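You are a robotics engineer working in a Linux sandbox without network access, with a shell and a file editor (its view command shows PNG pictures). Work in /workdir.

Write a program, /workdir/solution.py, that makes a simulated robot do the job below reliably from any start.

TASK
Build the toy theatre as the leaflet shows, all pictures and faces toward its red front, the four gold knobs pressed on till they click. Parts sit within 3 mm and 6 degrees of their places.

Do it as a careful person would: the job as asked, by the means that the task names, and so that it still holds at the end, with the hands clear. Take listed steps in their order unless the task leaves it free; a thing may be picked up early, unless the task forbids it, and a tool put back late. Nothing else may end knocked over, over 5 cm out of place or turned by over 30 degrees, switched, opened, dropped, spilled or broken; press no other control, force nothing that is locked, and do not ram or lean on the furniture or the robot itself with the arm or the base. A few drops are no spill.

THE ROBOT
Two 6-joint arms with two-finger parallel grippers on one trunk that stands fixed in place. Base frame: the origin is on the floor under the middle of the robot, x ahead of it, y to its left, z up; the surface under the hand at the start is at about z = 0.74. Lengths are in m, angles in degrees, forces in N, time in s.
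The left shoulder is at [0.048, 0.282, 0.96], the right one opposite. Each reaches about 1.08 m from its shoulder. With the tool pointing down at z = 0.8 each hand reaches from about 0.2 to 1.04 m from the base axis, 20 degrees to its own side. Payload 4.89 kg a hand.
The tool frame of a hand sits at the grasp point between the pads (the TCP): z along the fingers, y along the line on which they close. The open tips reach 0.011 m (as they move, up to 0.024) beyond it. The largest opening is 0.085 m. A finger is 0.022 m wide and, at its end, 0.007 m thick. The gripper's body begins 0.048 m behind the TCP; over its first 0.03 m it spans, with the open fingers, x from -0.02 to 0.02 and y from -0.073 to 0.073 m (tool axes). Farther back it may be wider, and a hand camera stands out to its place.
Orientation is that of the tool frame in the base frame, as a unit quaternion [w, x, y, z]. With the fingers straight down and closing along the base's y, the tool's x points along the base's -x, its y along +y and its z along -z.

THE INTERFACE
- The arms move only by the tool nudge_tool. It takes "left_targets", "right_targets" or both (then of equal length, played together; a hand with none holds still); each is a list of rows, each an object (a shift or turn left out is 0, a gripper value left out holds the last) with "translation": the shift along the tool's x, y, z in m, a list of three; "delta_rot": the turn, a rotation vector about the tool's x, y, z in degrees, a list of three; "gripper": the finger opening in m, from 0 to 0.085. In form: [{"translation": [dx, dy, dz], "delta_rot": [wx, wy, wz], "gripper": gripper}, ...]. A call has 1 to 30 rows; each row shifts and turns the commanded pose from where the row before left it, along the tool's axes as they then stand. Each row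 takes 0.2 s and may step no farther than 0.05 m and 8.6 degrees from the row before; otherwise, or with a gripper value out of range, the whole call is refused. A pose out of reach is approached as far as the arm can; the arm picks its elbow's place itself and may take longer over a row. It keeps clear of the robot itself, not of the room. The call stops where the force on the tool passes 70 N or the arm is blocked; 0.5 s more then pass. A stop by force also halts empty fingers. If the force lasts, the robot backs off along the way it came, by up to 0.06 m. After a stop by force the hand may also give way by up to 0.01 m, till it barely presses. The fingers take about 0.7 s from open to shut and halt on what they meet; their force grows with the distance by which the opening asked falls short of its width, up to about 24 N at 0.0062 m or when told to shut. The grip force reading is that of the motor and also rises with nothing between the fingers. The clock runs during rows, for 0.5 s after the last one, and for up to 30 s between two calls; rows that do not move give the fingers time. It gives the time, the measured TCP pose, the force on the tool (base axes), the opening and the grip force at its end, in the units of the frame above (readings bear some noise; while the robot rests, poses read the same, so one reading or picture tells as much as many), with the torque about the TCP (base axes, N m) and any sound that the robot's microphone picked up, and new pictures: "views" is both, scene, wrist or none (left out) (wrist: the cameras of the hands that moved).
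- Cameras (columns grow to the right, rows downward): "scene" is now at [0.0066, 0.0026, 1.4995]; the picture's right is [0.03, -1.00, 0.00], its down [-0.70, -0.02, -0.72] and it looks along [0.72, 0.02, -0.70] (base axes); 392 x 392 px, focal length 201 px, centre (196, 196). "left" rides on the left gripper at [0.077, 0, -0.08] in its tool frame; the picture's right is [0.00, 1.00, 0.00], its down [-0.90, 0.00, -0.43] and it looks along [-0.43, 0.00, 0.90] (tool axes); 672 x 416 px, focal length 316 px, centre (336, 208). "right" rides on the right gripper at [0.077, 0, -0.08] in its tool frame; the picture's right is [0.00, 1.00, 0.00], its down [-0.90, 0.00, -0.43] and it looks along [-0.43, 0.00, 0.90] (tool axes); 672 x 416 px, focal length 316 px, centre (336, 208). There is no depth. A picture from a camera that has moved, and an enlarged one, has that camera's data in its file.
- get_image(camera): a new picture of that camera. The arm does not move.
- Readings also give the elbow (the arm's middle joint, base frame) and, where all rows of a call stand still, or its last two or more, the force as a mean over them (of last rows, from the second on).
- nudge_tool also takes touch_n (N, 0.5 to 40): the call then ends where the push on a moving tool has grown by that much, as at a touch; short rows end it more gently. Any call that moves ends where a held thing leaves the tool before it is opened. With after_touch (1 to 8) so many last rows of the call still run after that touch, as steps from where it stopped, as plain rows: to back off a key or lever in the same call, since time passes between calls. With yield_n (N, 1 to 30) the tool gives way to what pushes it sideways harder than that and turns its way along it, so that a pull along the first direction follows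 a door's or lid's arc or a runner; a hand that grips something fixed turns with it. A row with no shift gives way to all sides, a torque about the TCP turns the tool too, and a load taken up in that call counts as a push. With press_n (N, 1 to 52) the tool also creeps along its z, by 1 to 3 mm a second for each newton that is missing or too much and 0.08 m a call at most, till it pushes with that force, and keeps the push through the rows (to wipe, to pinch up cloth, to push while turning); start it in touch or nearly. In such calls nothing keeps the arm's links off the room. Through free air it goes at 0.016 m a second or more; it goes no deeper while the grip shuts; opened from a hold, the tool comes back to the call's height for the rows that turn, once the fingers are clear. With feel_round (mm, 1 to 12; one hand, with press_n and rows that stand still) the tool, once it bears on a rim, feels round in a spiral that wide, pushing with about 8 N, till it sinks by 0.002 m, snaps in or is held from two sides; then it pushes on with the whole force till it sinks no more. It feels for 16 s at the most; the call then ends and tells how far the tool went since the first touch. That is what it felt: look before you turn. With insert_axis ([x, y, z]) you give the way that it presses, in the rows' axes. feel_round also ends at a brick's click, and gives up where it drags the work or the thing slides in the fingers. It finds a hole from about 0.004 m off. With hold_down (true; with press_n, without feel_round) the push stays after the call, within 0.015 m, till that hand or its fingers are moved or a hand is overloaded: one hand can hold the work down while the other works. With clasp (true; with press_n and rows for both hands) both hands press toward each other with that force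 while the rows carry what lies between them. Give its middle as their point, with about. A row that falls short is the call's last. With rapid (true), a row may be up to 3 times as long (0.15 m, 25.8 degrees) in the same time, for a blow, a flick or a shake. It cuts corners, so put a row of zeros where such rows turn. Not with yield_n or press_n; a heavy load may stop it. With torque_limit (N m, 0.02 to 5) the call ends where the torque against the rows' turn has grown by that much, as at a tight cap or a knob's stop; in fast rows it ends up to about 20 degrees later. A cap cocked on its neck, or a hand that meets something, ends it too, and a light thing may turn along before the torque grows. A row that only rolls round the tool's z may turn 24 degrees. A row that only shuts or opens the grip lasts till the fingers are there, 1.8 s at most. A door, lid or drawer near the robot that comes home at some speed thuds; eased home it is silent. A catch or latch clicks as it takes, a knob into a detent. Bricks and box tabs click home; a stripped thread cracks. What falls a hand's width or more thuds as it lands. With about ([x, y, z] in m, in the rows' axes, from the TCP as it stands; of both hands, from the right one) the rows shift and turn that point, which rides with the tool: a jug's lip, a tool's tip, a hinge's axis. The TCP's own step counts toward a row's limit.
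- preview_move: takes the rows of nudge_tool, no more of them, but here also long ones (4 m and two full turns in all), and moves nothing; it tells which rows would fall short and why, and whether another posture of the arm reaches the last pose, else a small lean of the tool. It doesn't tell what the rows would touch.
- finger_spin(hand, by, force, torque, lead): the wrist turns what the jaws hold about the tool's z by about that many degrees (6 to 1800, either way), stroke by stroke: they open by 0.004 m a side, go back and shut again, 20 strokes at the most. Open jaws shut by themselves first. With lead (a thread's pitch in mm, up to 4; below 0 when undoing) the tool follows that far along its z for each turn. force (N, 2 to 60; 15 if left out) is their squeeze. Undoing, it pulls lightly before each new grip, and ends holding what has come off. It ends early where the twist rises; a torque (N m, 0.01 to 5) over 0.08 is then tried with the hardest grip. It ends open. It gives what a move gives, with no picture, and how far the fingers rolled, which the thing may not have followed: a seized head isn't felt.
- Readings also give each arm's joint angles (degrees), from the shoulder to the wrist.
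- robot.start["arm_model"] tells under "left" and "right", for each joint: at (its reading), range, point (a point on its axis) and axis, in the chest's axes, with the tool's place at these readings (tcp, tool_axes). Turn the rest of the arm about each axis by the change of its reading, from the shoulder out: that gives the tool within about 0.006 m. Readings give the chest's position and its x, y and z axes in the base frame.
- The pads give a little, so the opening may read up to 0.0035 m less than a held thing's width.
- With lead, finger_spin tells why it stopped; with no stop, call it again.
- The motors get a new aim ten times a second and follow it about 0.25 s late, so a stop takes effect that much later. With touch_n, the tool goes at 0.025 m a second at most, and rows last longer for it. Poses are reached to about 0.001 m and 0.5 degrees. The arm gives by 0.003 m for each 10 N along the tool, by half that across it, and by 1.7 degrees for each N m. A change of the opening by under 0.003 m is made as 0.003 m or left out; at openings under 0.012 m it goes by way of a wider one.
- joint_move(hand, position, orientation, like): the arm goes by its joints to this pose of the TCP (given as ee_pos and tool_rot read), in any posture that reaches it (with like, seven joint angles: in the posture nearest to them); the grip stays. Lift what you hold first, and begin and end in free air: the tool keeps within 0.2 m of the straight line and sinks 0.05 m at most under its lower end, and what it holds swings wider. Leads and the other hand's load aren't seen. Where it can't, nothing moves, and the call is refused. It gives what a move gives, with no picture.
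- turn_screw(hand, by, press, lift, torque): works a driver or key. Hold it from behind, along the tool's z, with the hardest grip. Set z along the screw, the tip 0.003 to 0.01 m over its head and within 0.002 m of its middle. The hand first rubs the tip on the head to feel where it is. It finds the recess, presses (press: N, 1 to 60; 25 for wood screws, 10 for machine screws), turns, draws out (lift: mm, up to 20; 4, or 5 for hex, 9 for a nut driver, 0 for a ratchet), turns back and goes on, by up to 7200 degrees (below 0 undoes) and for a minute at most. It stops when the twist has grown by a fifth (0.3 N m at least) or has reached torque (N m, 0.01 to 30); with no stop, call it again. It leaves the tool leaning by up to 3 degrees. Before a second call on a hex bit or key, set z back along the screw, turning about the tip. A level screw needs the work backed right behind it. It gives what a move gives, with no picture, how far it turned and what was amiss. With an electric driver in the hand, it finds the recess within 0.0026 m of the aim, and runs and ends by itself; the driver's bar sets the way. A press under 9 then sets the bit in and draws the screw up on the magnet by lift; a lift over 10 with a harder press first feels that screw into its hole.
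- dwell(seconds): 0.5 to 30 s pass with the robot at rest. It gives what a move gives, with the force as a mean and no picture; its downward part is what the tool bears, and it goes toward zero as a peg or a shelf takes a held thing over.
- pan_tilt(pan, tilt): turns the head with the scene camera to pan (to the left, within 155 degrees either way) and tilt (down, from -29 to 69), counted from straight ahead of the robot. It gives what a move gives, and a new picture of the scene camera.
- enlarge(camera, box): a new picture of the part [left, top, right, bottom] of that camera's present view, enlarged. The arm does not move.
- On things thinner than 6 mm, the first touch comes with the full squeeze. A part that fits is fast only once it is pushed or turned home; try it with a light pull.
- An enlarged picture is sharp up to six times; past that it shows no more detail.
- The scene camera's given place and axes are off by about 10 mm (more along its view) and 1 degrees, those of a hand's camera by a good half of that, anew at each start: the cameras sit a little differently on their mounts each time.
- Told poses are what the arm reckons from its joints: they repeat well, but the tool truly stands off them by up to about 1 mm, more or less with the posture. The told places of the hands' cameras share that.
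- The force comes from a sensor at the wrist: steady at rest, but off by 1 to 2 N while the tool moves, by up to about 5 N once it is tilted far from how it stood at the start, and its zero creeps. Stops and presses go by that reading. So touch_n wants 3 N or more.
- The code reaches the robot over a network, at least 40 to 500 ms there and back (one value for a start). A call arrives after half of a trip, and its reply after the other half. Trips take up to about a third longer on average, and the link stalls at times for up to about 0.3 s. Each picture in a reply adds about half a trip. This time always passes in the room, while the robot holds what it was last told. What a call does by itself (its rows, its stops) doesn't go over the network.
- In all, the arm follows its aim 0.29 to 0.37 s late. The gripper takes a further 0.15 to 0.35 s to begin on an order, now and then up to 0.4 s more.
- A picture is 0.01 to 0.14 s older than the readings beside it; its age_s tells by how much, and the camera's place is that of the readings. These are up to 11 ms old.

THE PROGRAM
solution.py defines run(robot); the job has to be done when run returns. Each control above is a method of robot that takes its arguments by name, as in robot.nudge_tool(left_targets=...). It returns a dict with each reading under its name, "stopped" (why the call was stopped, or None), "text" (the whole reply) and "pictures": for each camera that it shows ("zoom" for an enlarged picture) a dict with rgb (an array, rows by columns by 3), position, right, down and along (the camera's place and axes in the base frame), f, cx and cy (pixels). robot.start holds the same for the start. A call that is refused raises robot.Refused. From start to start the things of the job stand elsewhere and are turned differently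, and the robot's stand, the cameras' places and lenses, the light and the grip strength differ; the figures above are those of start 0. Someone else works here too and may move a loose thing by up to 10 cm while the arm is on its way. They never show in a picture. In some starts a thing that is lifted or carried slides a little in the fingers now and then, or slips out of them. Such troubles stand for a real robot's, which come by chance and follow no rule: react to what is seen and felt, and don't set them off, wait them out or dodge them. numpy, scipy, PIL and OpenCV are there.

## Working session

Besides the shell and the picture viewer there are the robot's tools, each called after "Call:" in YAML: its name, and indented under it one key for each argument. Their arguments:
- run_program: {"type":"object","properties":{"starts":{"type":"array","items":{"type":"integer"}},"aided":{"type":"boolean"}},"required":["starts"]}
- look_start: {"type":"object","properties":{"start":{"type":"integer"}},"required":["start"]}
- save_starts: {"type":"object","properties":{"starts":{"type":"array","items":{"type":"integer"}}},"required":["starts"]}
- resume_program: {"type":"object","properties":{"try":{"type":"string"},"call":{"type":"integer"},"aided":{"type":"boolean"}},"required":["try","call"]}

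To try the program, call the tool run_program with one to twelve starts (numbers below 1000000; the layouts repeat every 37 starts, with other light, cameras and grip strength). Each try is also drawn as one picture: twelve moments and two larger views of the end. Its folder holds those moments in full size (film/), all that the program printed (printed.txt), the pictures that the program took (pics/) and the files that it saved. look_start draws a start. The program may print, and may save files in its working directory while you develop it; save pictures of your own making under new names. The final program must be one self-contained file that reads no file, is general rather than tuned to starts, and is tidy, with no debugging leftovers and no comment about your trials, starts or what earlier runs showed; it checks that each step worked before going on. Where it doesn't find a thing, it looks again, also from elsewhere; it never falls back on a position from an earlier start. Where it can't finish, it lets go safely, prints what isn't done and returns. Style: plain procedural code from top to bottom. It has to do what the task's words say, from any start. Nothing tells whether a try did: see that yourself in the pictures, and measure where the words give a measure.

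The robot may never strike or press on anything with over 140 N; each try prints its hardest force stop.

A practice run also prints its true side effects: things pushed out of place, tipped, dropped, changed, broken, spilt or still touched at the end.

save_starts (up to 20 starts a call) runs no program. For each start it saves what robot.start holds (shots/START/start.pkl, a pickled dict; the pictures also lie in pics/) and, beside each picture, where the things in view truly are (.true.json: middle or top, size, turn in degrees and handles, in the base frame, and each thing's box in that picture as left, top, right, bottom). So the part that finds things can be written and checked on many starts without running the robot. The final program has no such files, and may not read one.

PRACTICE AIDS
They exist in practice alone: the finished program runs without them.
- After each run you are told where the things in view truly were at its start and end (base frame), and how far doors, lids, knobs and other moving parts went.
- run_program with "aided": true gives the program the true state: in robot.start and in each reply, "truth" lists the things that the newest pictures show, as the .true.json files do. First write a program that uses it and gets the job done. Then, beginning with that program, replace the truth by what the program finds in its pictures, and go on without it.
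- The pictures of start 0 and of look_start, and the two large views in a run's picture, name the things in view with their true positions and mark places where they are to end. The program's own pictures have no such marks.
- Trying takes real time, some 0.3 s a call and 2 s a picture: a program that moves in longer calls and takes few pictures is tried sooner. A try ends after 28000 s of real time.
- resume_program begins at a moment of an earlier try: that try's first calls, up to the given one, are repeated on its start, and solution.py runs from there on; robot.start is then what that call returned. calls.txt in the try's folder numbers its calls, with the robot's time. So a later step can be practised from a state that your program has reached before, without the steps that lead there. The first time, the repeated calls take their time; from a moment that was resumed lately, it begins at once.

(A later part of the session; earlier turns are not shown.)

```bash
cd /workdir; cat src/f_skills.py
```

```text
# ---------------------------------------------------------------- measuring at the stage

PADS = shift(z=0.012)
IN_HAND = [(slid, 0.3, slid, 0.3, turned, 0.3) for slid, turned in ((0.6, 0.5), (3, 2.5), (9, 9))]
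SLID = (4, 0.3, 5, 0.3, 5, 0.3)
IN_SEAT = (0.8, 0.8, 3, 1.5, 1.5, 1)
SWAY = {"post": (0.3, 0.3, 0.2, 0.35, 0.35, 0),
        **{name: (0.7, 0.7, 0.2, 0.2, 0.1, 0.3) for name in ("gable", "back bar")}}
ASIDE = ((0, 0), (0, 0), (1.3, 0), (-1.3, 0), (0, 1.3), (0, -1.3), (2, 1), (-2, -1), (-1, 2), (1, -2))


def camera_doubts(views):
    """The first view is that of the working hand; the others are tied to it through the stage."""
    return [unknown((0.3, 0.3, 0.4, 0.05, 0.05, 0.05) if view is views[0] else (0.8, 0.8, 0.8, 0.15, 0.15, 0.15),
                    views=[view]) for view in views]


def measure(name, label, views, spreads, pivot=np.eye(4), rivals=()):
    """Fits the stage, the part and what it goes on to the pictures; returns the part's likeness.

    The part is looked for within each of the spreads; a wider one has to fit clearly better to be believed.
    If none fits well, it is also looked for round the rival poses.
    """
    frame = [n for n in things if things[n].get("seat") and kind_of(n) in SWAY and n != name and supports(label)]
    for part in frame:
        things[part]["pose"] = pose_of("stage") @ SEATS[things[part]["seat"]]["pose"]
    fits = [seek("stage", views, pose_of("stage"), (k, k, 0, 0, 0, k / 3), others=frame) for k in (0.8, 2.5)]
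    pose, score = fits[int(fits[1][1] > fits[0][1] + 0.04)]
    if score < 0.45:
        raise RuntimeError("the stage is not where it was")
    relocate("stage", pose)
    unknowns, found = [unknown((1.5, 1.5, 0, 0, 0, 0.5), riders("stage")), *camera_doubts(views)], []
    for view in views:
        change = seek("stage", [view], pose, (0.7, 0.7, 0, 0, 0, 0.1), others=frame)[0] @ inverse(pose)
        found += [matches(view, n, change @ pose_of(n), 4) for n in ("stage", *frame)]
    for slack in (6, 2):
        solve(found, unknowns, slack)
    for post in supports(label):
        things[post]["pose"] = seek(post, views, pose_of(post), np.multiply(SWAY["post"], 0.7))[0]
    unknowns += [unknown(SWAY[kind_of(n)], [n]) for n in frame]
    fits = [seek(name, views, pose_of(name), spread, pivot) for spread in spreads]
    if max(score for _, score in fits) < 0.8:
        fits += [seek(name, views, pose, SLID, pivot) for pose in rivals]
    sizes = np.array([sum(template(view, name, pose, 60)["size"] for view in views) + 1 for pose, _ in fits])
    doubts = 0.05 * np.minimum(np.arange(len(fits)), 2)
    best = np.argmax([score for _, score in fits] * np.minimum(sizes / sizes[0] + 0.1, 1) - doubts)
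    things[name]["pose"] = fits[best][0]
    adjust(views, [name, "stage", *frame], [unknown(spreads[min(best, 1)], [name], pivot=pivot), *unknowns], (4, 3))
    return seen(name, views)


def watched(name):
    """The point that the second camera aims at and the size of its picture."""
    form = shape_of(name)
    return carry(pose_of(name), form["middle"] * 0.5), max(0.13, 1.7 * form["radius"])


def doubt(name, label, views):
    """How far off (mm) the part's foot may be when measured in these views; its size in the first tells little."""
    sheets = [template(view, n, pose_of(n), 90) for view in views for n in (name, "stage", *supports(label))]
    own = sheets[0]["view"] = dict(views[0])
    found = [{**s, "pixels": project(s["view"], carry(pose_of(s["name"]), s["points"]))}
             for s in sheets if len(s["points"])]
    errors = solve(found, [unknown((3, 3, 3, 2, 2, 2), [name]), unknown((0.3, 0.3, 3, 0, 0, 0), views=[own]),
                           *camera_doubts(views)], 2, rounds=1)[0]
    half = shape_of(name)["corners"][:, 0].max() * 17.5 * (kind_of(name) not in ROUND)
    return length(errors * [1, 1, 0.5, 0.3, 0.3 + 0.5 * half, half])


def lookout(hand, name, label, stay=True):
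    """Brings the idle hand to where its camera shows best how the part stands to its seat."""
    idle, (target, size) = other(hand), watched(name)
    here, around, own = hands[idle]["tool"], obstacles(idle), framing(hand, hands[hand]["tool"], target, 1.0)
    work = [shift(z=-height_over(name, label)) @ hands[hand]["tool"]] * bool(hands[hand]["load"])
    for tool in work:
        around["arm"] = np.concatenate([around["arm"], arm_balls(hand, tool)])
    options = []
    ways = itertools.product((0.3, 0.4), range(0, 360, 20), (30, 50, 65))
    for tool in [here, *[view_from(target, *way) for way in ways]]:
        if ((stay or length((tool - here)[:3, 3]) > 0.1) and reaches(idle, tool, 0.01)
                and abs(posture(idle, tool)[1]) < 200 and lowest(tool, 0) > TRAVEL_FLOOR
                and clearance(idle, tool, hands[idle]["opening"], around) > 0.025):
            view = framing(idle, tool, target, size)
            own["grippers"] = view["grippers"]
            options.append((doubt(name, label, [own, view]) * (0.8 if tool is here else 1), tool))
    for _, tool in sorted(options, key=lambda option: option[0])[:12]:
        if (tool is hands[idle]["tool"] or go(idle, tool, 30)) and (not work or joints_allow(hand, work)):
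            return fingers(idle, 0)
    park(idle)


def both_views(hand, name):
    return [photo(hand), photo(other(hand), *watched(name))]


def misfit(name, label):
    """How a part stands to its seat: sideways and upward (mm, at its worst end), tilt and turn (degrees)."""
    off = inverse(seat_pose(label)) @ pose_of(name)
    round_one, half = kind_of(name) in ROUND, shape_of(name)["corners"][:, 0].max()
    ends = carry(off, np.outer((-1, 1), (0 if round_one else half, 0, 0)))
    spin = abs(wrap(heading(off)))
    return (1000 * length(off[:2, 3]), 1000 * ends[:, 2].max(), tilt(off),
            0 if round_one else min(spin, 180 - spin) if name in EITHER_WAY else spin)


def sits_right(name, label):
    return np.less(misfit(name, label), (2.8, 3.5, 5.5, 5)).all()


# ---------------------------------------------------------------- taking and placing

def refit(name, views, least, loose=3):
    """Takes over a thing's exact place if the pictures show it that well near where it was; tells whether they do."""
    pose, stands = pose_of(name), tilt(pose_of(name)) < 10
    if in_rack(name) and kind_of(name) == "post":
        spread = (1.5, 1.5, 0.3, *[0.3 if len(views) == 1 else 2.5] * 2, 0)
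    elif in_rack(name):
        pose, spread = upright(pose), (1.5, 1.5, 0.3, 2.5, 0.3, 0.5)
    elif things[name].get("on"):
        spread = IN_SEAT
    else:
        spread = (loose, loose, 0, 0, 0, 0 if kind_of(name) in ROUND and stands else loose / 2)
    level = inverse(pose) @ (upright(pose) if stands else shift(*middle_of(name)))
    pose, score = seek(name, views, pose, spread, level)
    if score > least:
        relocate(name, pose)
        adjust(views, [name], [unknown(np.array(spread) / 2, riders(name), pivot=level)], (4, 3))
    return score > least


def look_at(hand, name, loose=3):
    """Checks from close by that a thing is still there."""
    if not refit(name, [photo(hand)], 0.4 if things[name].get("fallen") else 0.5, loose):
        raise RuntimeError(f"the {name} is not where it was")


def gripping(hand, width, slack=3):
    return max(width - 0.8 - slack, 1.2) < 1000 * hands[hand]["opening"] < width + slack


def take_hold(plan):
    """Comes down on a thing and shuts the fingers on it."""
    if "hand" not in plan:
        raise RuntimeError("no hand has room and reach for the move")
    hand, name, width, wide = (plan[key] for key in ("hand", "name", "width", "wide"))
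    tool = pick_pose(name, width) @ plan["reach"]
    link.update(part=name, tried=[*link["tried"], (hand, tool)])
    fingers(hand, wide)
    park(other(hand))
    travel(hand, above(tool, rise_over(name, tool)))
    look_at(hand, name)
    come_down(hand, above(pick_pose(name, width) @ plan["reach"], 0.004 * plan.get("shallow", 0)))
    if plan.get("shallow"):
        growth = (fingertip(width / 1000) - fingertip(wide)) * -tool[2, 2]
        slide(hand, way_up(tool) * -(0.007 + growth), 0.001, touch_n=4)
        slide(hand, way_up(tool) * (0.0012 + growth))
    fingers(hand, 0)
    if not gripping(hand, width) and not (things[name].get("fallen") and gripping(hand, width, 14)):
        raise RuntimeError(f"the fingers missed the {name}")
    relocate(name, pick_pose(name, width))
    hands[hand]["plan"] = {**plan, "start": pose_of(name)}


def centre_load(hand):
    """The pads centre what they hold: it can only slide and turn in their plane."""
    state = hands[hand]
    slip = inverse(PADS) @ state["hold"] @ inverse(state["plan"]["hold"]) @ PADS
    slip = shift(slip[0, 3], 0, slip[2, 3]) @ turn(y=rotation_of(slip)[1])
    state["hold"] = state["rest"] = PADS @ slip @ inverse(PADS) @ state["plan"]["hold"]
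    things[state["load"]]["pose"] = state["tool"] @ state["hold"]


def pick_up(plan):
    take_hold(plan)
    hand, name, plan = plan["hand"], plan["name"], hands[plan["hand"]]["plan"]
    hands[hand].update(load=name, hold=inverse(hands[hand]["tool"]) @ pose_of(name))
    things[name], link["heard"] = {"pose": pose_of(name)}, ""
    centre_load(hand)
    stopped = slide(hand, (0, 0, 0.02), 0.003) or slide(hand, (0, 0, 0.015), 0.008)
    if not plan["firm"]:
        plan["width"] = max(1000 * hands[hand]["opening"] + 1, 4)
    if stopped or not gripping(hand, plan["width"]):
        raise RuntimeError(stopped or f"the {name} slipped out")


def let_go(hand):
    """Opens the fingers and draws them up; a thin thing first comes to rest between them."""
    state = hands[hand]
    state["load"] = None
    if state["plan"]["width"] == 4:
        send(hand, [{"gripper": 0.007}, *[{}] * 5])
    fingers(hand, openings(state["plan"]["width"])[1])
    rise(hand, max(0.045, top_of(state["plan"]["name"]) + 0.015 - lowest(state["tool"], 0)))


def measure_held(hand, label):
    """Finds out how the part sits in the hand and over its seat; it may have slid down, even to a thinner place."""
    state, name = hands[hand], hands[hand]["load"]
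    if state["opening"] < 0.0012:
        raise RuntimeError(f"the {name} slipped out")
    if not gripping(hand, state["plan"]["width"]):
        state["plan"]["width"] = 1000 * state["opening"]
    things[name]["pose"] = state["tool"] @ state["plan"]["hold"]
    slid = [shift(z=-down) @ pose_of(name) for down in np.arange(0, play(hand), 0.008)]
    spreads = np.multiply(IN_HAND, (1, 1, 1, 1, 0.2 if kind_of(name) == "knob" else 0.5 if name in PEGS else 1, 1))
    things[name]["pose"] = state["tool"] @ state["rest"]
    if measure(name, label, both_views(hand, name), spreads, inverse(state["rest"]) @ PADS, slid) < 0.4:
        raise RuntimeError(f"the {name} is not seen in the hand")
    hold = state["hold"] = inverse(state["tool"]) @ pose_of(name)
    if length(carry(hold, shape_of(name)["corners"]) - carry(state["rest"], shape_of(name)["corners"])).max() > 0.002:
        centre_load(hand)
        state["hold"] = hold


def sinks_freely(hand, depth):
    """Lowers the load, and backs off if it touches something."""
    touched = depth > 0.004 and touch_down(hand, depth, 6)
    if touched:
        slide(hand, (0, 0, 0.008))
    return not touched


def line_up(hand, label, height, aside):
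    """Holds the part that high over its seat; returns how far it had to be moved sideways."""
    goal, name, hold = seat_pose(label), hands[hand]["load"], hands[hand]["hold"]
    off = inverse(goal) @ pose_of(name)
    spin = heading(off) if kind_of(name) in ROUND else 180 * (abs(heading(off)) > 90)
    goal = goal @ mm(*aside) @ shift(z=height) @ turn(z=spin)
    if not reaches(hand, goal @ inverse(hold), 0.001):
        raise RuntimeError(f"the {name} is out of reach as it is held")
    moved, sinking = length((goal - pose_of(name))[:2, 3]), (pose_of(name) - goal)[2, 3]
    if sinking > 0.006:
        settle(hand, shift(z=sinking) @ goal @ inverse(hold), hold[:3, 3])
        if not sinks_freely(hand, sinking):
            return math.inf
    settle(hand, goal @ inverse(hold), hold[:3, 3])
    return moved


def height_over(name, label):
    return pose_of(name)[2, 3] - seat_pose(label)[2, 3]


def push_down(hand, force, **options):
    send(hand, [{}] * 8, press_n=force, insert_axis=(-hands[hand]["tool"][2, :3]).tolist(), **options)


def insert(hand, label):
    """Carries the held part over its seat, lines it up by both cameras and lowers it in."""
    name, depth, planned = hands[hand]["load"], SEATS[label]["depth"], hands[hand]["plan"]["hold"]
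    around, opening = obstacles(hand, (), True), openings(hands[hand]["plan"]["width"])[1]
    sight = (seat_pose(label)[:3, 3] - shoulder(other(hand))) * [1, 1, 0]
    sight *= 0.3 * (kind_of(name) == "knob") / length(sight)
    tool = max((pose @ inverse(planned) for pose in alike(kind_of(name), seat_pose(label))),
               key=lambda tool: ease(hand, tool, opening, 0.05, around) - twist(hand, tool)
               + abs(tool[:3, 0] @ sight) + 0.1 * tool[:3, 0] @ sight)
    tool = shift(z=depth + 0.028) @ tool @ planned @ inverse(hands[hand]["hold"])
    travel(hand, hover(hand, tool))
    sinks_freely(hand, (hands[hand]["tool"] - tool)[2, 3])
    lookout(hand, name, label)
    measure_held(hand, label)
    for aside in ASIDE:
        for _ in range(3):
            line_up(hand, label, depth + 0.003, aside)
            measure_held(hand, label)
            if line_up(hand, label, depth + 0.003, aside) < 0.0016:
                break
        slide(hand, (0, 0, -height_over(name, label)), 0.001, touch_n=7)
        if height_over(name, label) > depth - 0.003 and kind_of(name) != "post" and not supports(label):
            push_down(hand, 8, feel_round=3)
        felt = height_over(name, label)
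        measure_held(hand, label)
        if max(felt, misfit(name, label)[1] / 1000) < depth - 0.004:
            return
        rise(hand, depth + 0.005 - height_over(name, label))
    raise RuntimeError(f"the {name} did not go in")


def check_seated(hand, name, label):
    """Looks whether the part, now let go, sits in its place."""
    expected = inverse(pose_of("stage")) @ shift(z=-height_over(name, label)) @ upright(pose_of(name))
    spread = np.multiply(IN_SEAT, (1, 1, 1, 0.3, 0.3, 0) if kind_of(name) == "knob" else 1)
    for attempt in range(3):
        things[name].update(on="stage", pose=pose_of("stage") @ expected)
        if attempt:
            lookout(hand, name, label, stay=False)
        score = measure(name, label, both_views(hand, name), [spread * (0.6, 0.6, 0.2, 0.6, 0.6, 0.6), spread * 2])
        if score > 0.5 and sits_right(name, label):
            break
    else:
        raise RuntimeError(f"the {name} does not sit right")
    if supports(label):
        things[name]["pose"] = shift(z=-height_over(name, label)) @ upright(pose_of(name))
    things[name].update(seat=label, done=name not in PEGS and (kind_of(name) != "knob" or clicked()))


def straighten(hand, name, label, tool):
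    """A flat has play in its slot. One that tips too far is taken again from the same tool pose and let go anew."""
    for _ in range(8):
        tipped = math.radians(tilt(pose_of(name))) * (shape_of(name)["middle"][2] - 0.008)
        if hands[hand]["plan"]["width"] != 4 or supports(label) or tipped < 0.0023:
            return
        fingers(hand, 0.025)
        come_down(hand, tool)
        fingers(hand, 0)
        let_go(hand)
        check_seated(hand, name, label)


def clicked():
    return "snap" in link["heard"] or "click" in link["heard"]


def press_knob(name):
    """Pushes on the knob's top with the shut fingers, harder and harder, until it clicks."""
    top, around = shift(*carry(pose_of(name), np.array([0, 0, 0.02]))), {h: obstacles(h, [name], True) for h in hands}
    options = [(hand, top @ turn(z=spin) @ turn(y=lean) @ DOWN @ shift(z=-fingertip(0)))
               for hand in hands for spin in ALL_ROUND for lean in LEANS[:7]]
    hand, tool = max(options, key=lambda o: ease(*o, 0, 0.03, around[o[0]]) - (tilt(o[1] @ DOWN) / 35) ** 2
                     - 0.001 * length(rotation_of(inverse(hands[o[0]]["tool"]) @ o[1]))
                     - length((hands[o[0]]["tool"] - o[1])[:3, 3]))
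    fingers(hand, 0)
    travel(hand, shift(z=0.02) @ tool)
    come_down(hand, shift(z=0.008) @ tool)
    slide(hand, (0, 0, -0.015), 0.001, touch_n=5)
    if abs(hands[hand]["tool"][2, 3] - tool[2, 3]) > 0.0055:
        raise RuntimeError(f"the {name} was not felt on its post")
    for force in (15, 25, 35, 45, 52, 52):
        if not clicked():
            push_down(hand, force)
    rise(hand, 0.03)
    if not clicked():
        raise RuntimeError(f"the {name} did not click")


# ---------------------------------------------------------------- turning the dolls

def facing(name, view):
    """The doll's heading by its three white buttons, or None if the picture does not show them."""
    foot = pose_of(name)[:3, 3]
    angles = math.atan2(*(view["camera"][:3, 3] - foot)[1::-1]) + np.radians(np.arange(-75, 75.1, 0.5))
    heights = np.arange(1, 31, 0.25)
    radii = np.interp(heights, (14, 29), (12.3, 9.6))[:, None]
    skin = np.stack([radii * np.cos(angles), radii * np.sin(angles), heights[:, None] + 0 * angles], -1) / 1000
    colours = cv2.remap(view["image"] * hands[view["hand"]]["white"], project(view, foot + skin).astype(np.float32),
                        None, cv2.INTER_LINEAR)
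    white = colours.min(2) / (colours.max(2) + 20)
    out = np.hypot(*np.meshgrid(np.radians(np.arange(-17, 17.1, 0.5)) * 11.6, np.arange(-3.5, 3.6, 0.25)))
    disc, ring = out < 2.1, (out > 2.3) & (out < 3.5)
    fit = cv2.filter2D(white, -1, disc / disc.sum() - ring / ring.sum())
    fits = np.stack([fit[np.abs(heights - z) <= 2, 30:-30] for z in (9, 16, 23)])
    row, column = np.unravel_index(fits.sum(0).argmax(), fits.shape[1:])
    if fits[:, row, column].min() < 0.08 or fits[:, row, column].mean() < 0.16:
        return None
    return math.degrees(angles[30 + column]) + 90


def turn_to_front(name):
    """Finds a doll's buttons from above and turns it on its peg, by the head, until it faces the front."""
    def at_head(angle, up=0.0):
        place = carry(pose_of(name), np.array([0, 0, 0.033 + fingertip(0.02) + up]))
        return shift(*place) @ turn(z=heading(pose_of("stage")) + angle + 90) @ DOWN

    def look(angle):
        angle = min((a for a in range(-180, 180, 5) if reaches(hand, at_head(a, 0.045), 0.003)),
                    key=lambda a: abs(wrap(a - angle)))
        travel(hand, at_head(angle, 0.045))
        view = photo(hand, middle_of(name), 0.075)
        things[name]["pose"], score = seek(name, [view], pose_of(name), (1, 1, 0.2, 0.3, 0.3, 0))
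        adjust([view], [name], [unknown((1, 1, 0.2, 0.5, 0.5, 0), [name])], (8, 5))
        if score < 0.35:
            raise RuntimeError(f"the {name} is not on its peg")
        return facing(name, view)

    def stroke_is_free(first, last):
        ends = [coordinates(hand, at_head(angle)) for angle in (first, last)]
        return abs(ends[0][5] - ends[1][5]) < abs(first - last) + 5 and all(
            reaches(hand, tool, 0.003) and clearance(hand, tool, 0.032, around) > 0.003
            for tool in [at_head(first), *between(*ends, 1, 12)])

    spares = {h: max(posture(h, at_head(a, 0.045))[0] for a in (0, 90)) for h in hands}
    hand = max(hands, key=lambda h: min(spares[h], 0.02) - 0.01 * parked(h))
    if spares[hand] < 0.004:
        raise RuntimeError(f"the {name} is out of reach")
    park(other(hand))
    fingers(hand, 0.032)
    around = obstacles(hand, [name])
    for _ in range(6):
        found = next((f for f in map(look, (0, 90, 180, -90, 45, 135, -135, -45)) if f is not None), None)
        if found is None:
            raise RuntimeError(f"the {name}'s buttons were not found")
        off = wrap(found - heading(pose_of("stage")))
        if abs(off) < 2:
            return
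        strokes = [(last + off * share, last) for share in (1, 0.5, 0.25)
                   for last in sorted(range(-180, 180, 15), key=abs)]
        first, last = next((stroke for stroke in strokes if stroke_is_free(*stroke)), (None, None))
        if first is None:
            raise RuntimeError(f"no room to turn the {name}")
        travel(hand, at_head(first, 0.045))
        come_down(hand, at_head(first))
        fingers(hand, 0)
        glide(hand, hands[hand]["tool"] @ turn(z=first - last))
        fingers(hand, 0.032)
        rise(hand, 0.045)
    raise RuntimeError(f"the {name} does not face the front")
```

```bash
cd /workdir; cat src/g_room.py src/h_search.py
```

```text
# ---------------------------------------------------------------- bringing things within reach

RACK_PULL = 0.041
HANDLES = {"left rack": ("hill",), "right rack": ("post 2", "post 3")}


def nearest(points, places):
    """How far each place is from the nearest of the points, seen from above and counted up to 0.1 m."""
    return np.minimum(cKDTree(points[:, :2]).query(places[..., :2], distance_upper_bound=0.1)[0], 0.1)


def swept(name, way):
    return np.concatenate([cloud_of(name) + k * way for k in np.linspace(0, 1, 5)])


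def free_spots(name, reserved, rest=np.eye(4), count=3):
    """Poses on the table, resting so, with room for the thing and for a hand to take it again, the best first."""
    rest = max((turn(z=a) @ rest for a in range(0, 180, 15)), key=lambda r: -round(np.ptp(cloud_of(name, r)[:, 1]), 3))
    low, high = cloud_of(name, rest).min(0), cloud_of(name, rest).max(0)
    rest, (half, wide, _) = shift(*-(low + high)[:2] / 2, -low[2]) @ rest, (high - low) / 2
    points = np.concatenate([reserved, *[cloud_of(n) for n in things if n != name]])
    places = PLAN[::5, ::5][on_table(PLAN[::5, ::5], 0.025)]
    reach = np.sort([length(places - shoulder(hand)[:2]) for hand in hands], 0)
    worth = np.minimum(nearest(points, places) / 0.04, nearest(points[points[:, 2] > TABLE + 0.07], places) / 0.085)
    worth = np.minimum(worth, 1) - 0.3 * length(places - pose_of(name)[:2, 3]) + 0.2 * (reach[1] < 0.88)
    worth -= 10 * np.maximum(reach[0] - 0.86, 0) + 3 * np.maximum(0.58 - reach[0], 0) * (tilt(rest) > 1)
    turns = [turn(z=angle) for angle in range(0, 360, 360 if kind_of(name) in ROUND and tilt(rest) < 1 else 10)]
    foot = places[:, None, None] + np.linspace(-half, half, 13)[:, None, None] * np.array(turns)[:, :2, 0]
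    room = (nearest(points, foot) * on_table(foot, wide + 0.007)).min(1) - wide
    top_away = (turns @ rest)[:, 0, 2]
    worth = np.where(room > 0.011, worth[:, None] + 8 * np.minimum(room, 0.03) - 0.15 * top_away, -9)
    exposed = peril(np.column_stack([places, np.full(len(places), TABLE + 0.06)]))
    spots, worth = [], np.where(worth > 0.3, worth - exposed[:, None], -9)
    while len(spots) < count and worth.max() > -9:
        place, angle = np.unravel_index(worth.argmax(), worth.shape)
        spots.append(shift(*places[place], TABLE) @ turns[angle] @ rest)
        worth[length(places - places[place]) < 0.05] = -9
    return spots


def turned(name, pose):
    """The standing poses that take up the same room as this one."""
    return [pose @ turn(z=spin) for spin in (ALL_ROUND if kind_of(name) in ROUND else BY_FACES)]


def put_down(hand, goal):
    """Sets down what the hand holds, and looks how it came to rest."""
    name, tool = hands[hand]["load"], goal @ inverse(hands[hand]["hold"])
    travel(hand, hover(hand, shift(z=0.035) @ tool))
    if not touch_down(hand, pose_of(name)[2, 3] - goal[2, 3] + 0.007):
        raise RuntimeError(f"the {name} was not felt on the table")
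    relocate(name, shift(z=goal[2, 3] - pose_of(name)[2, 3]) @ pose_of(name))
    let_go(hand)
    if kind_of(name) in STANDS and tilt(goal) < 1 and tilt(hands[hand]["plan"]["start"]) < 1:
        relocate(name, upright(pose_of(name)))
        look_at(hand, name)
    else:
        lose(name)
        look_for(name, [])


def set_aside(name, spots):
    """Takes a standing thing to the first of the spots that a hand can serve; tells whether there was one."""
    return any(move(plan_carry(name, turned(name, place))) for place in spots)


def drag(base, handle, way):
    """Slides the stage by its middle peg, or a rack by a part that stands in it."""
    plan = plan_carry(handle, [shift(*way) @ pick_pose(handle, GRIPS[kind_of(handle)][0]["width"])], riders(base))
    take_hold(plan)
    hand, before = plan["hand"], hands[plan["hand"]]["tool"]
    stopped = slide(hand, way, 0.003, touch_n=14)
    relocate(base, shift(*(hands[hand]["tool"] - before)[:2, 3]) @ pose_of(base))
    let_go(hand)
    look_at(hand, base, 5)
    if stopped:
        raise RuntimeError(f"the {base} does not slide")


def best_reach(kind, poses, sides, most, rise_by=0.05):
    """The most reach that one grasp with so much lean spares at a part's seat and, with less margin, its source."""
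    return max(min(spare_reach(hand, pose @ inverse(poses[0]) @ tool, rise_by) + 0.007 * k
                   for k, pose in enumerate(poses))
               for grasp in grasps(kind, lambda width: poses[0], most) if grasp["cost"] < 0.5
               for tool in grasp["tools"][::3 if kind in ROUND else 1] for hand in sides)


def reach_at_stage(way, most):
    """The least reach to spare at the seats, with the stage shifted that way and the tool leaning so far at most."""
    spares = []
    for kind, pose in ((s["kind"], shift(*way) @ pose_of("stage") @ s["pose"]) for s in SEATS.values()):
        if kind in PEGS:
            spares.append(best_reach(kind, [pose], hands, 0, 0.09))
        elif kind in ("post", "knob", "gable", "back bar"):
            spares.append(best_reach(kind, [pose], ["right"] if kind == "post" else hands, most))
        else:
            sources = [pick_pose(name, 4) for name in things if kind_of(name) == kind]
            spares += [best_reach(kind, [pose, source], hands, most) for source in sources]
    return min(spares)


def way_is_free(base, way):
    fixed = np.concatenate([cloud_of(n) for n in things
                            if n != base and not things[n].get("on") and not on_the_table(n)])
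    foot = carry(pose_of(base), shape_of(base)["corners"]) + way
    low = fixed[fixed[:, 2] < TABLE + 0.03]
    return (on_table(foot[:, :2], 0.006).all()
            and nearest(low, swept(base, way)).min() > min(0.008, nearest(low, cloud_of(base)).min()) - 0.001)


def rack_comfort(rack, way):
    """How well the rack's parts, and dolls far behind it, can be taken with the rack shifted that way."""
    here, near = pose_of(rack)[:2, 3], shoulder(rack.split()[0])[:2]
    dolls = [name for name in PEGS if name in things and pose_of(name)[0, 3] > here[0]
             and length(pose_of(name)[:2, 3] - near) > 0.95 and length(pose_of(name)[:2, 3] - here) < 0.3]

    def comfort(rack):
        reach = min(best_reach(kind_of(name), [pick_pose(name, GRIPS[kind_of(name)][0]["width"])], hands, 12)
                    for name in riders(rack)[1:])
        return (min(reach / 0.012, 1) + 0.1 * min(reach / 0.04, 1)
                + sum(min(plan_carry(name, [pose_of(name)])["worth"], 0.2) for name in dolls))

    return imagine(rack, shift(*way) @ pose_of(rack), comfort)


def plan_drags():
    """Which of racks and stage have to come nearer, by which handle and how far; they are shifted in thought."""
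    drags = []
    for rack in [rack for rack in IN_RACK if not things[rack].get("dragged")]:
        lines = {handle: (pose_of(handle) - pose_of(rack))[:3, 3] * [1, 1, 0] for handle in HANDLES[rack]}
        options = [(rack, handle, carry(turn(z=angle), line / length(line) * RACK_PULL))
                   for handle, line in lines.items() for angle in (0, 12, -12, 24, -24)]
        options = [(rack, None, np.zeros(3)), *[option for option in options if way_is_free(rack, option[2])]]
        best = max(options, key=lambda option: rack_comfort(rack, option[2]) + 0.2 * (option[1] is None))
        if best[1]:
            drags.append((*best, swept(rack, best[2])))
            relocate(rack, shift(*best[2]) @ pose_of(rack))
    for _ in range(2):
        if reach_at_stage(np.zeros(3), 24) < 0.012:
            ways = [np.array([-x, y, 0]) for x in np.arange(0, 0.2, 0.015) for y in np.arange(-0.08, 0.081, 0.02)]
            way = min((way for way in ways if way_is_free("stage", way)), default=np.zeros(3),
                      key=lambda way: 0.1 * length(way) - min(reach_at_stage(way, 12), 0.015))
            if length(way) > 0.005:
                drags.append(("stage", "stage", way, swept("stage", way)))
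                relocate("stage", shift(*way) @ pose_of("stage"))
    return drags


def theatre_site():
    return np.concatenate([cloud_of("stage") + [0, 0, up] for up in (0, 0.15)])


def make_room():
    """Pulls what is too far away nearer, after clearing away the loose parts that would be in the way."""
    if holder():
        put_back(holder())
    for name in [name for name in things if things[name].get("fallen")]:
        move(plan_standing(name, loose_takes(name)))
    kept = {name: dict(state) for name, state in things.items()}
    drags = plan_drags()
    lanes = np.concatenate([theatre_site(), *[lane for *_, lane in drags]])
    loose = [name for name in things if on_the_table(name) and not things[name].get("fallen")]
    in_the_way = [name for name in loose if drags and nearest(lanes, cloud_of(name)).min() < 0.008]
    for label, place in SEATS.items():
        name = next((n for n in things if kind_of(n) == place["kind"] and not things[n].get("seat")), None)
        if name in loose and name not in [*PEGS, *in_the_way] and plan_carry(name, [pose_of(name)])["worth"] < 0.2:
            in_the_way.append(name)
        if name:
            things[name].update(pose=pose_of("stage") @ place["pose"], on="stage", seat=label)
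    things.update(kept)
    for name in sorted(in_the_way, key=lambda n: -shape_of(n)["radius"]):
        if not set_aside(name, free_spots(name, lanes)) and nearest(lanes, cloud_of(name)).min() < 0.002:
            raise RuntimeError(f"no place to set the {name} aside")
    for base, handle, way, _ in drags:
        things[base]["dragged"] = True
        drag(base, handle, way)
# ---------------------------------------------------------------- finding a part that fell, however it lies

VOXEL = 0.004
BEARINGS = np.array([(turn(z=a) @ turn(y=-up))[:3, 0] for up, angles in
                     ((0, np.arange(8) * 22.5), (45, np.arange(8) * 45), (90, [0])) for a in angles])
BASES = ("stage", *IN_RACK)
LEVELS = TABLE + np.array([0, RACK_TOP, STAGE_TOP]) / 1000


def novelty(view, colours):
    """Per pixel, at half size: unforeseen edges by their bearing in space, colour that speaks for or against
    the part, how much each of the two counts, and the distance of what is known to be there."""
    pixels = np.stack(np.meshgrid(*[np.arange(0.0, n, 2) for n in view["image"].shape[1::-1]]), -1)
    eye, rays, size = view["camera"][:3, 3], rays_through(view, pixels.reshape(-1, 2)), pixels.shape[:2]
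    depth, colour, normal, owner = cast(eye, rays, bodies_but(view, None))
    plain = np.isin(owner, [k for k, name in enumerate(things) if name in BASES]) & (colour == WOOD)
    plain = (plain | (owner < 0) & on_table(eye[:2] + rays[:, :2] * depth[:, None])).reshape(size)
    faces = (owner * 10 + colour + normal @ [1.1, 1.7, 2.3]).reshape(size).astype(np.float32)
    plain &= cv2.morphologyEx(faces, cv2.MORPH_GRADIENT, np.ones((3, 3))) < 0.01
    plain = cv2.erode(plain.astype(np.uint8), np.ones((2, 2)))
    labels, edges = develop(view)["labels"][::2, ::2], cv2.dilate(view["edges"].astype(np.float32), np.ones((3, 3)))
    across = np.cross(rays[:, None], BEARINGS @ link["table"][:3, :3].T) @ view["camera"][:3, :3]
    direction = (np.arctan2(across[..., 1], across[..., 0]) * DIRECTIONS / np.pi).round().astype(int) % DIRECTIONS
    edges = np.take_along_axis(edges[::2, ::2], direction.reshape(*size, -1), 2)
    speaks = np.where(np.isin(labels, colours), plain * (labels != colour.reshape(size)), -1.0)
    known = np.where(owner < len(things), depth, 0).reshape(size)
    layers = np.dstack([edges * plain[..., None], speaks * (labels != DARK), plain, labels != DARK])
    return layers.astype(np.float16), known


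def evidence(name, views):
    """For each cell of the space over the table: how well all pictures agree on edges and on the part's colours."""
    colours = [c for piece in shape_of(name)["solids"] for c in piece["colours"] if c != DARK]
    frame, pictures = link["table"] @ shift(-1.24, -0.04, -0.006), [(view, *novelty(view, colours)) for view in views]
    field = np.zeros((len(BEARINGS) + 1, 320, 195, 44), np.int8)
    for first in range(0, field.shape[1], 8):
        slab = field[:, first:first + 8]
        cells = carry(frame, (np.indices(slab.shape[1:]).reshape(3, -1).T + (first, 0, 0)) * VOXEL)
        sums = np.zeros((len(cells), len(BEARINGS) + 3), np.float32)
        for view, layers, known in pictures:
            pixels = project(view, cells)
            shown = np.flatnonzero(in_frame(view, pixels))
            shown = shown[length(cells[shown] - view["camera"][:3, 3]) < lookup(known, pixels[shown] / 2)]
            sums[shown] += lookup(layers, pixels[shown] / 2)
        edges, speaks, plain, looks = np.split(sums.T, [-3, -2, -1])
        shares = np.concatenate([edges / (plain + 1), np.where(looks > 0, speaks / (looks + 1), -1)])
        slab[:] = 100 * shares.reshape(slab.shape)
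    return field, frame


def wire_of(form):
    """Points along a shape's outer edges, with their directions and the normals of the faces beside them."""
    pieces = [piece for piece in form["solids"] if np.ptp(piece["corners"], axis=0).min() > 0.001]
    rows = []
    for piece in pieces:
        for a, b, f, g in piece["edges"]:
            start, way = piece["corners"][a], piece["corners"][b] - piece["corners"][a]
            for share in np.arange(chance.uniform(0, 0.002), length(way), 0.002) / length(way):
                if all((p["planes"] @ [*start + share * way, 1]).max() > 0.0002 for p in pieces if p is not piece):
                    rows.append([start + share * way, way / length(way), *piece["planes"][[f, g], :3]])
    return chance.permutation(np.array(rows))


def hunches(name, views, count):
    """Poses in all orientations at which the part fits the evidence best."""
    form, (field, frame) = shape_of(name), evidence(name, views)
    core = form["solids"][0]["middle"]
    wire, body = wire_of(form), chance.permutation(form["cloud"])[:20] * 0.9 - core * 0.9
    wide = np.stack([ndimage.maximum_filter(layer, 3) for layer in field])
    stir = ndimage.gaussian_filter(np.maximum(field[:-1].max(0) - 30, 0).astype(np.float32), form["radius"] / VOXEL / 3)
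    ranked = np.append(np.flatnonzero(field[-1] > -35), 0)
    promise = field[-1].flat[ranked] / 100 + stir.flat[ranked] / (stir.max() + 1e-6)
    ranked = ranked[np.argsort(-promise * chance.uniform(0.6, 1, len(promise)))]
    tries = [(rotation, ranked[:5000]) for rotation in
             Rotation.random(600 if kind_of(name) in ROUND else 2500, random_state=chance).as_matrix()]
    for rest, level in itertools.product((np.eye(4), turn(x=90)), LEVELS):
        floor = round((level - frame[2, 3] - carry(rest, form["corners"] - core)[:, 2].min()) / VOXEL)
        places = np.append(ranked[ranked % field.shape[3] == floor][:8000], ranked[0])
        tries += [((turn(z=angle) @ rest)[:3, :3], places) for angle in range(0, 360, 6)]
    found = []
    for rotation, places in tries:
        rim = wire[np.not_equal(*(wire[:, 2:] @ rotation[2] > 0.1).T)][:40]
        points = np.concatenate([rim[:, 0] - core, body]) @ rotation.T / VOXEL
        layer = np.append(np.abs(rim[:, 1] @ rotation.T @ BEARINGS.T).argmax(1), [len(BEARINGS)] * len(body))
        steps = np.column_stack([layer, points.round()]).astype(int) @ wide.strides
        sums = wide.take(steps[:, None] + places, mode="clip").sum(0, dtype=np.int32)
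        size = np.linalg.det(np.cov(points[:, :2].T) + 0.15 * np.cov(points[:, 2]) * np.eye(2)) ** 0.25
        found.append(((sums.max() / len(layer) - 30) * size, size, rotation, points, layer, places[sums.argmax()]))
    poses = []
    for _, size, rotation, points, layer, place in sorted(found, key=lambda f: -f[0])[:300]:
        best = shift(*np.unravel_index(place, field.shape[1:]))
        for spread in (1, 0.6, 0.35, 0.2):
            twists = chance.normal(size=(150, 6)) * np.repeat([1200, 9], 3) * spread * (np.arange(150) > 0)[:, None]
            near = best @ twisted(twists)
            cells = (points @ near[:, :3, :3].transpose(0, 2, 1) + near[:, None, :3, 3]).round().astype(int)
            scores = field.take(layer * field.strides[0] + cells @ field.strides[1:], mode="clip").mean(1)
            best = near[scores.argmax()]
        best[:3] = np.column_stack([best[:3, :3] @ rotation, best[:3, 3] * VOXEL])
        poses.append(((scores.max() - 20) * size, frame @ best @ shift(*-core)))
    chosen = []
    for _, pose in sorted(poses, key=lambda p: -p[0]):
        crowd = [kept for kept in chosen if length(carry(pose, core) - carry(kept, core)) < 0.04]
        if len(chosen) < count and len(crowd) < 5 and all(apart(name, pose, kept) > 0.006 for kept in crowd):
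            chosen.append(pose)
    return chosen


def apart(name, pose, rival):
    """How far, on average, the part's surface at one pose is from that at another."""
    return cKDTree(cloud_of(name, rival)).query(cloud_of(name, pose)[::7])[0].mean()


def flips(name):
    """Turns about the part's middle that leave its outline much the same."""
    core = shift(*shape_of(name)["solids"][0]["middle"])
    turns = [turn(x=x) @ turn(z=z) for x in (0, 180) for z in ((0,) if kind_of(name) in ROUND else (0, 180))]
    return [core @ rotation @ inverse(core) for rotation in turns]


def sockets(name):
    """The places that are free for a part, in its rack or in the theatre: what it is on there, its seat, its pose."""
    kind = kind_of(name)
    places = [(rack, None, pose_of(rack) @ mm(*slot, 6)) for rack in IN_RACK if rack in things
              for part, slot in IN_RACK[rack].items() if kind_of(part) == kind]
    places += [("stage", label, seat_pose(label)) for label, place in SEATS.items()
               if place["kind"] == kind and all(supports(label))]
    return [place for place in places
            if all(n == name or length((pose_of(n) - place[2])[:3, 3]) > 0.005 for n in things)]


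def socket_at(name, pose, most_up):
    return next((place for place in sockets(name) if tilt(pose) < 9 and length((pose - place[2])[:2, 3]) < 0.004
                 and -0.003 < (pose - place[2])[2, 3] < most_up), None)


def standing_out(name, views, pose):
    """How much better the pictures fit the part at this pose than a little beside it; about 1.2 if it is there."""
    sheets = [template(view, name, pose, 150) for view in views]
    beside = [shift(*0.007 * way / length(way)) @ pose for way in chance.normal(size=(40, 3))]
    scores = likeness(sheets, np.array([pose, *beside]))
    shown = sum(sheet["size"] for sheet in sheets) / (8000 * shape_of(name)["radius"])
    sunk = 0 if socket_at(name, pose, 0.02) else max(overlap(name, pose), TABLE - cloud_of(name, pose)[:, 2].min())
    taken = any(apart(name, pose, pose_of(n)) < 0.004 for n in things if n != name and kind_of(n) == kind_of(name))
    return (2 * scores[0] - scores[1:].mean()) * min(1, shown) ** 0.5 - 30 * max(0, sunk - 0.002) - taken


def freedoms(name):
    """Shifts by 1 mm, and the turns about a part's middle that move its ends as far."""
    arms = shape_of(name)["corners"] - shape_of(name)["middle"]
    turns = [0.06 / length(np.cross(arms, axis)).max() for axis in np.eye(3)]
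    return np.array([1, 1, 1, *turns[:2], turns[2] * (kind_of(name) not in ROUND)])


def fit_freely(name, views, pose, sizes=(3, 1.2)):
    """The likeliest pose near this one, in all six freedoms, and its worth."""
    views = best_views(name, views, pose, 6)
    for size in sizes:
        pose = seek(name, views, pose, freedoms(name) * size, shift(*shape_of(name)["middle"]))[0]
    return pose, standing_out(name, views, pose)


def search(name, views, guesses):
    """Where the pictures show the part, and how well."""
    fits = [fit_freely(name, views, pose) for pose in [*guesses, *hunches(name, views, 12)]]
    fits += [fit_freely(name, views, pose, (1, 0.5)) for *_, pose in sockets(name)]
    if name in SEARCHES:
        fits += [fit_freely(name, views, pose, (1.2,)) for pose, _ in spot(name, views, **SEARCHES[name])[:2]]
    for count, turns in ((4, flips(name)), (3, [np.eye(4)] * 2)):
        fits = sorted(fits, key=lambda fit: -fit[1])[:count]
        fits += [fit_freely(name, views, pose @ flip) for pose, _ in fits for flip in turns]
    return max(fits, key=lambda fit: fit[1])


def close_views(points, weights, size):
    """Three pictures for each free hand, from close by and from different sides, of as many points as can be seen."""
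    views = []
    for hand in free_hands():
        around, options = obstacles(hand), []
        for aim in chance.choice(points, 150, p=weights / weights.sum()):
            tool = drawn_in(hand, view_from(aim, 0.34, chance.uniform(-180, 180), chance.uniform(0, 45)))
            if (reaches(hand, tool) and abs(posture(hand, tool)[1]) < 200
                    and clearance(hand, tool, 0.04, around) > 0.025):
                options.append((tool, aim, shows(framing(hand, tool, aim, size), points)))
        for _ in range(3):
            options.sort(key=lambda option: -(weights @ option[2]) * min(
                [0.25, *[length((view["camera"] - option[0] @ hands[hand]["mount"])[:3, 3]) for view in views]]))
            aim = next((aim for tool, aim, _ in options[:8] if go(hand, tool)), None)
            if aim is not None:
                views.append(photo(hand, aim, size))
                weights = weights * (1 - 0.6 * shows(views[-1], points))
        park(hand)
    return views


def hiding_places(name, views):
    """Places over the table, weighted by how near such a part was lost and how little the pictures show them."""
    lasts = [state["pose"][:2, 3] for n, state in lost.items() if kind_of(n) == kind_of(name)]
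    places = PLAN[on_table(PLAN)]
    near = sum(np.exp(-length(places - last) / 0.08) for last in lasts or [middle_of("stage")[:2]])
    places = chance.choice(places, 500, p=near / near.sum())
    points = np.column_stack([places, TABLE + chance.choice((0.01, 0.033), 500)])
    above_all = cast(np.array([0.7, 0, 9.0]), (points - (0.7, 0, 9)) / length(points - (0.7, 0, 9))[:, None],
                     [(shape_of(n), pose_of(n)) for n in (*BASES, "leaflet") if n in things])[0]
    points = points[above_all > length(points - (0.7, 0, 9))]
    return points, np.prod([1 - 0.6 * shows(view, points) for view in views] + [np.ones(len(points))], 0)


def at_rest(name, views, pose):
    """The pose, squared up and set on what is just under it, if the pictures bear that out."""
    middle, views = carry(pose, shape_of(name)["middle"]), best_views(name, views, pose, 6)
    axes = UP[None] if kind_of(name) in ROUND else np.eye(3)
    axis = pose[:3, :3] @ axes[np.abs(axes @ pose[2, :3]).argmax()]
    square = shift(*middle) @ turn(*np.degrees(np.cross(axis * np.sign(axis[2]), UP))) @ shift(*-middle) @ pose
    for option in (square, pose):
        drops = cloud_of(name, option)[:, 2].min() - LEVELS
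        option = shift(z=-drops[np.abs(drops).argmin()]) @ option
        if length(cloud_of(name, option) - cloud_of(name, pose)).max() < 0.006:
            option = seek(name, views, option, (1, 1, 0, 0, 0, 0.5), inverse(option) @ shift(*middle))[0]
            if standing_out(name, views, option) > standing_out(name, views, pose) - 0.13:
                return option
    return pose


def enter(name, views, pose):
    """Enters a part that was found: in its rack, in its seat, standing, or fallen."""
    things[name] = {"pose": pose}
    adjust(views, [name], [unknown(freedoms(name) * 1.5, [name], pivot=shift(*shape_of(name)["middle"])),
                           *[unknown((0.5, 0.5, 0.5, 0.1, 0.1, 0.1), views=[view]) for view in views]], (4, 3))
    if name in EITHER_WAY and pose[2, 2] < 0:
        things[name]["pose"] = pose_of(name) @ flips(name)[2]
    base, label, _ = socket_at(name, pose_of(name), 0.003) or (None, None, None)
    if label:
        measure(name, label, best_views(name, views, pose, 3), [IN_SEAT])
    if base and (not label or sits_right(name, label)):
        stayed = name in lost and lost[name]["seat"] == label and lost[name].get("done")
        return things[name].update(on=base, seat=label, done=stayed or name not in PEGS and kind_of(name) != "knob")
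    pose = at_rest(name, views, pose_of(name))
    fallen = kind_of(name) not in STANDS or tilt(pose) > 1
    if fallen and kind_of(name) in ROUND:
        pose = pose @ turn(z=math.degrees(math.atan2(pose[2, 1], pose[2, 0])))
    things[name] = {"pose": pose, "fallen": fallen}


def lose(name):
    lost[name] = things.pop(name)
    lost[name].setdefault("seat", None)


def look_for(name, views):
    """Looks for a part in the pictures, then from close by where it seems to be or may be hidden, and enters it."""
    aims, poses = [], [lost[name]["pose"]] if name in lost else []
    for least in (1.0, 1.0, 1.0, 0.9, 0.8, 0.8, 0.75):
        pose, worth = search(name, views, poses) if views else (poses[0], 1.0)
        poses, middle = [pose], carry(pose, shape_of(name)["middle"])
        checked = any(length(aim - middle) < 0.04 for aim in aims)
        if checked and worth > least:
            return enter(name, best_views(name, views, pose, 6), pose)
        if not checked and worth > least - 0.2:
            aims.append(middle)
            points = (chance.choice(cloud_of(name, pose), 80) + middle) / 2 + 0.002 * UP
            views = views[-18:] + close_views(points, np.ones(80), 0.16 + 2 * shape_of(name)["radius"])
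        else:
            views = views[-18:] + close_views(*hiding_places(name, views), 1.0)
    return link["missed"].append(name)
```

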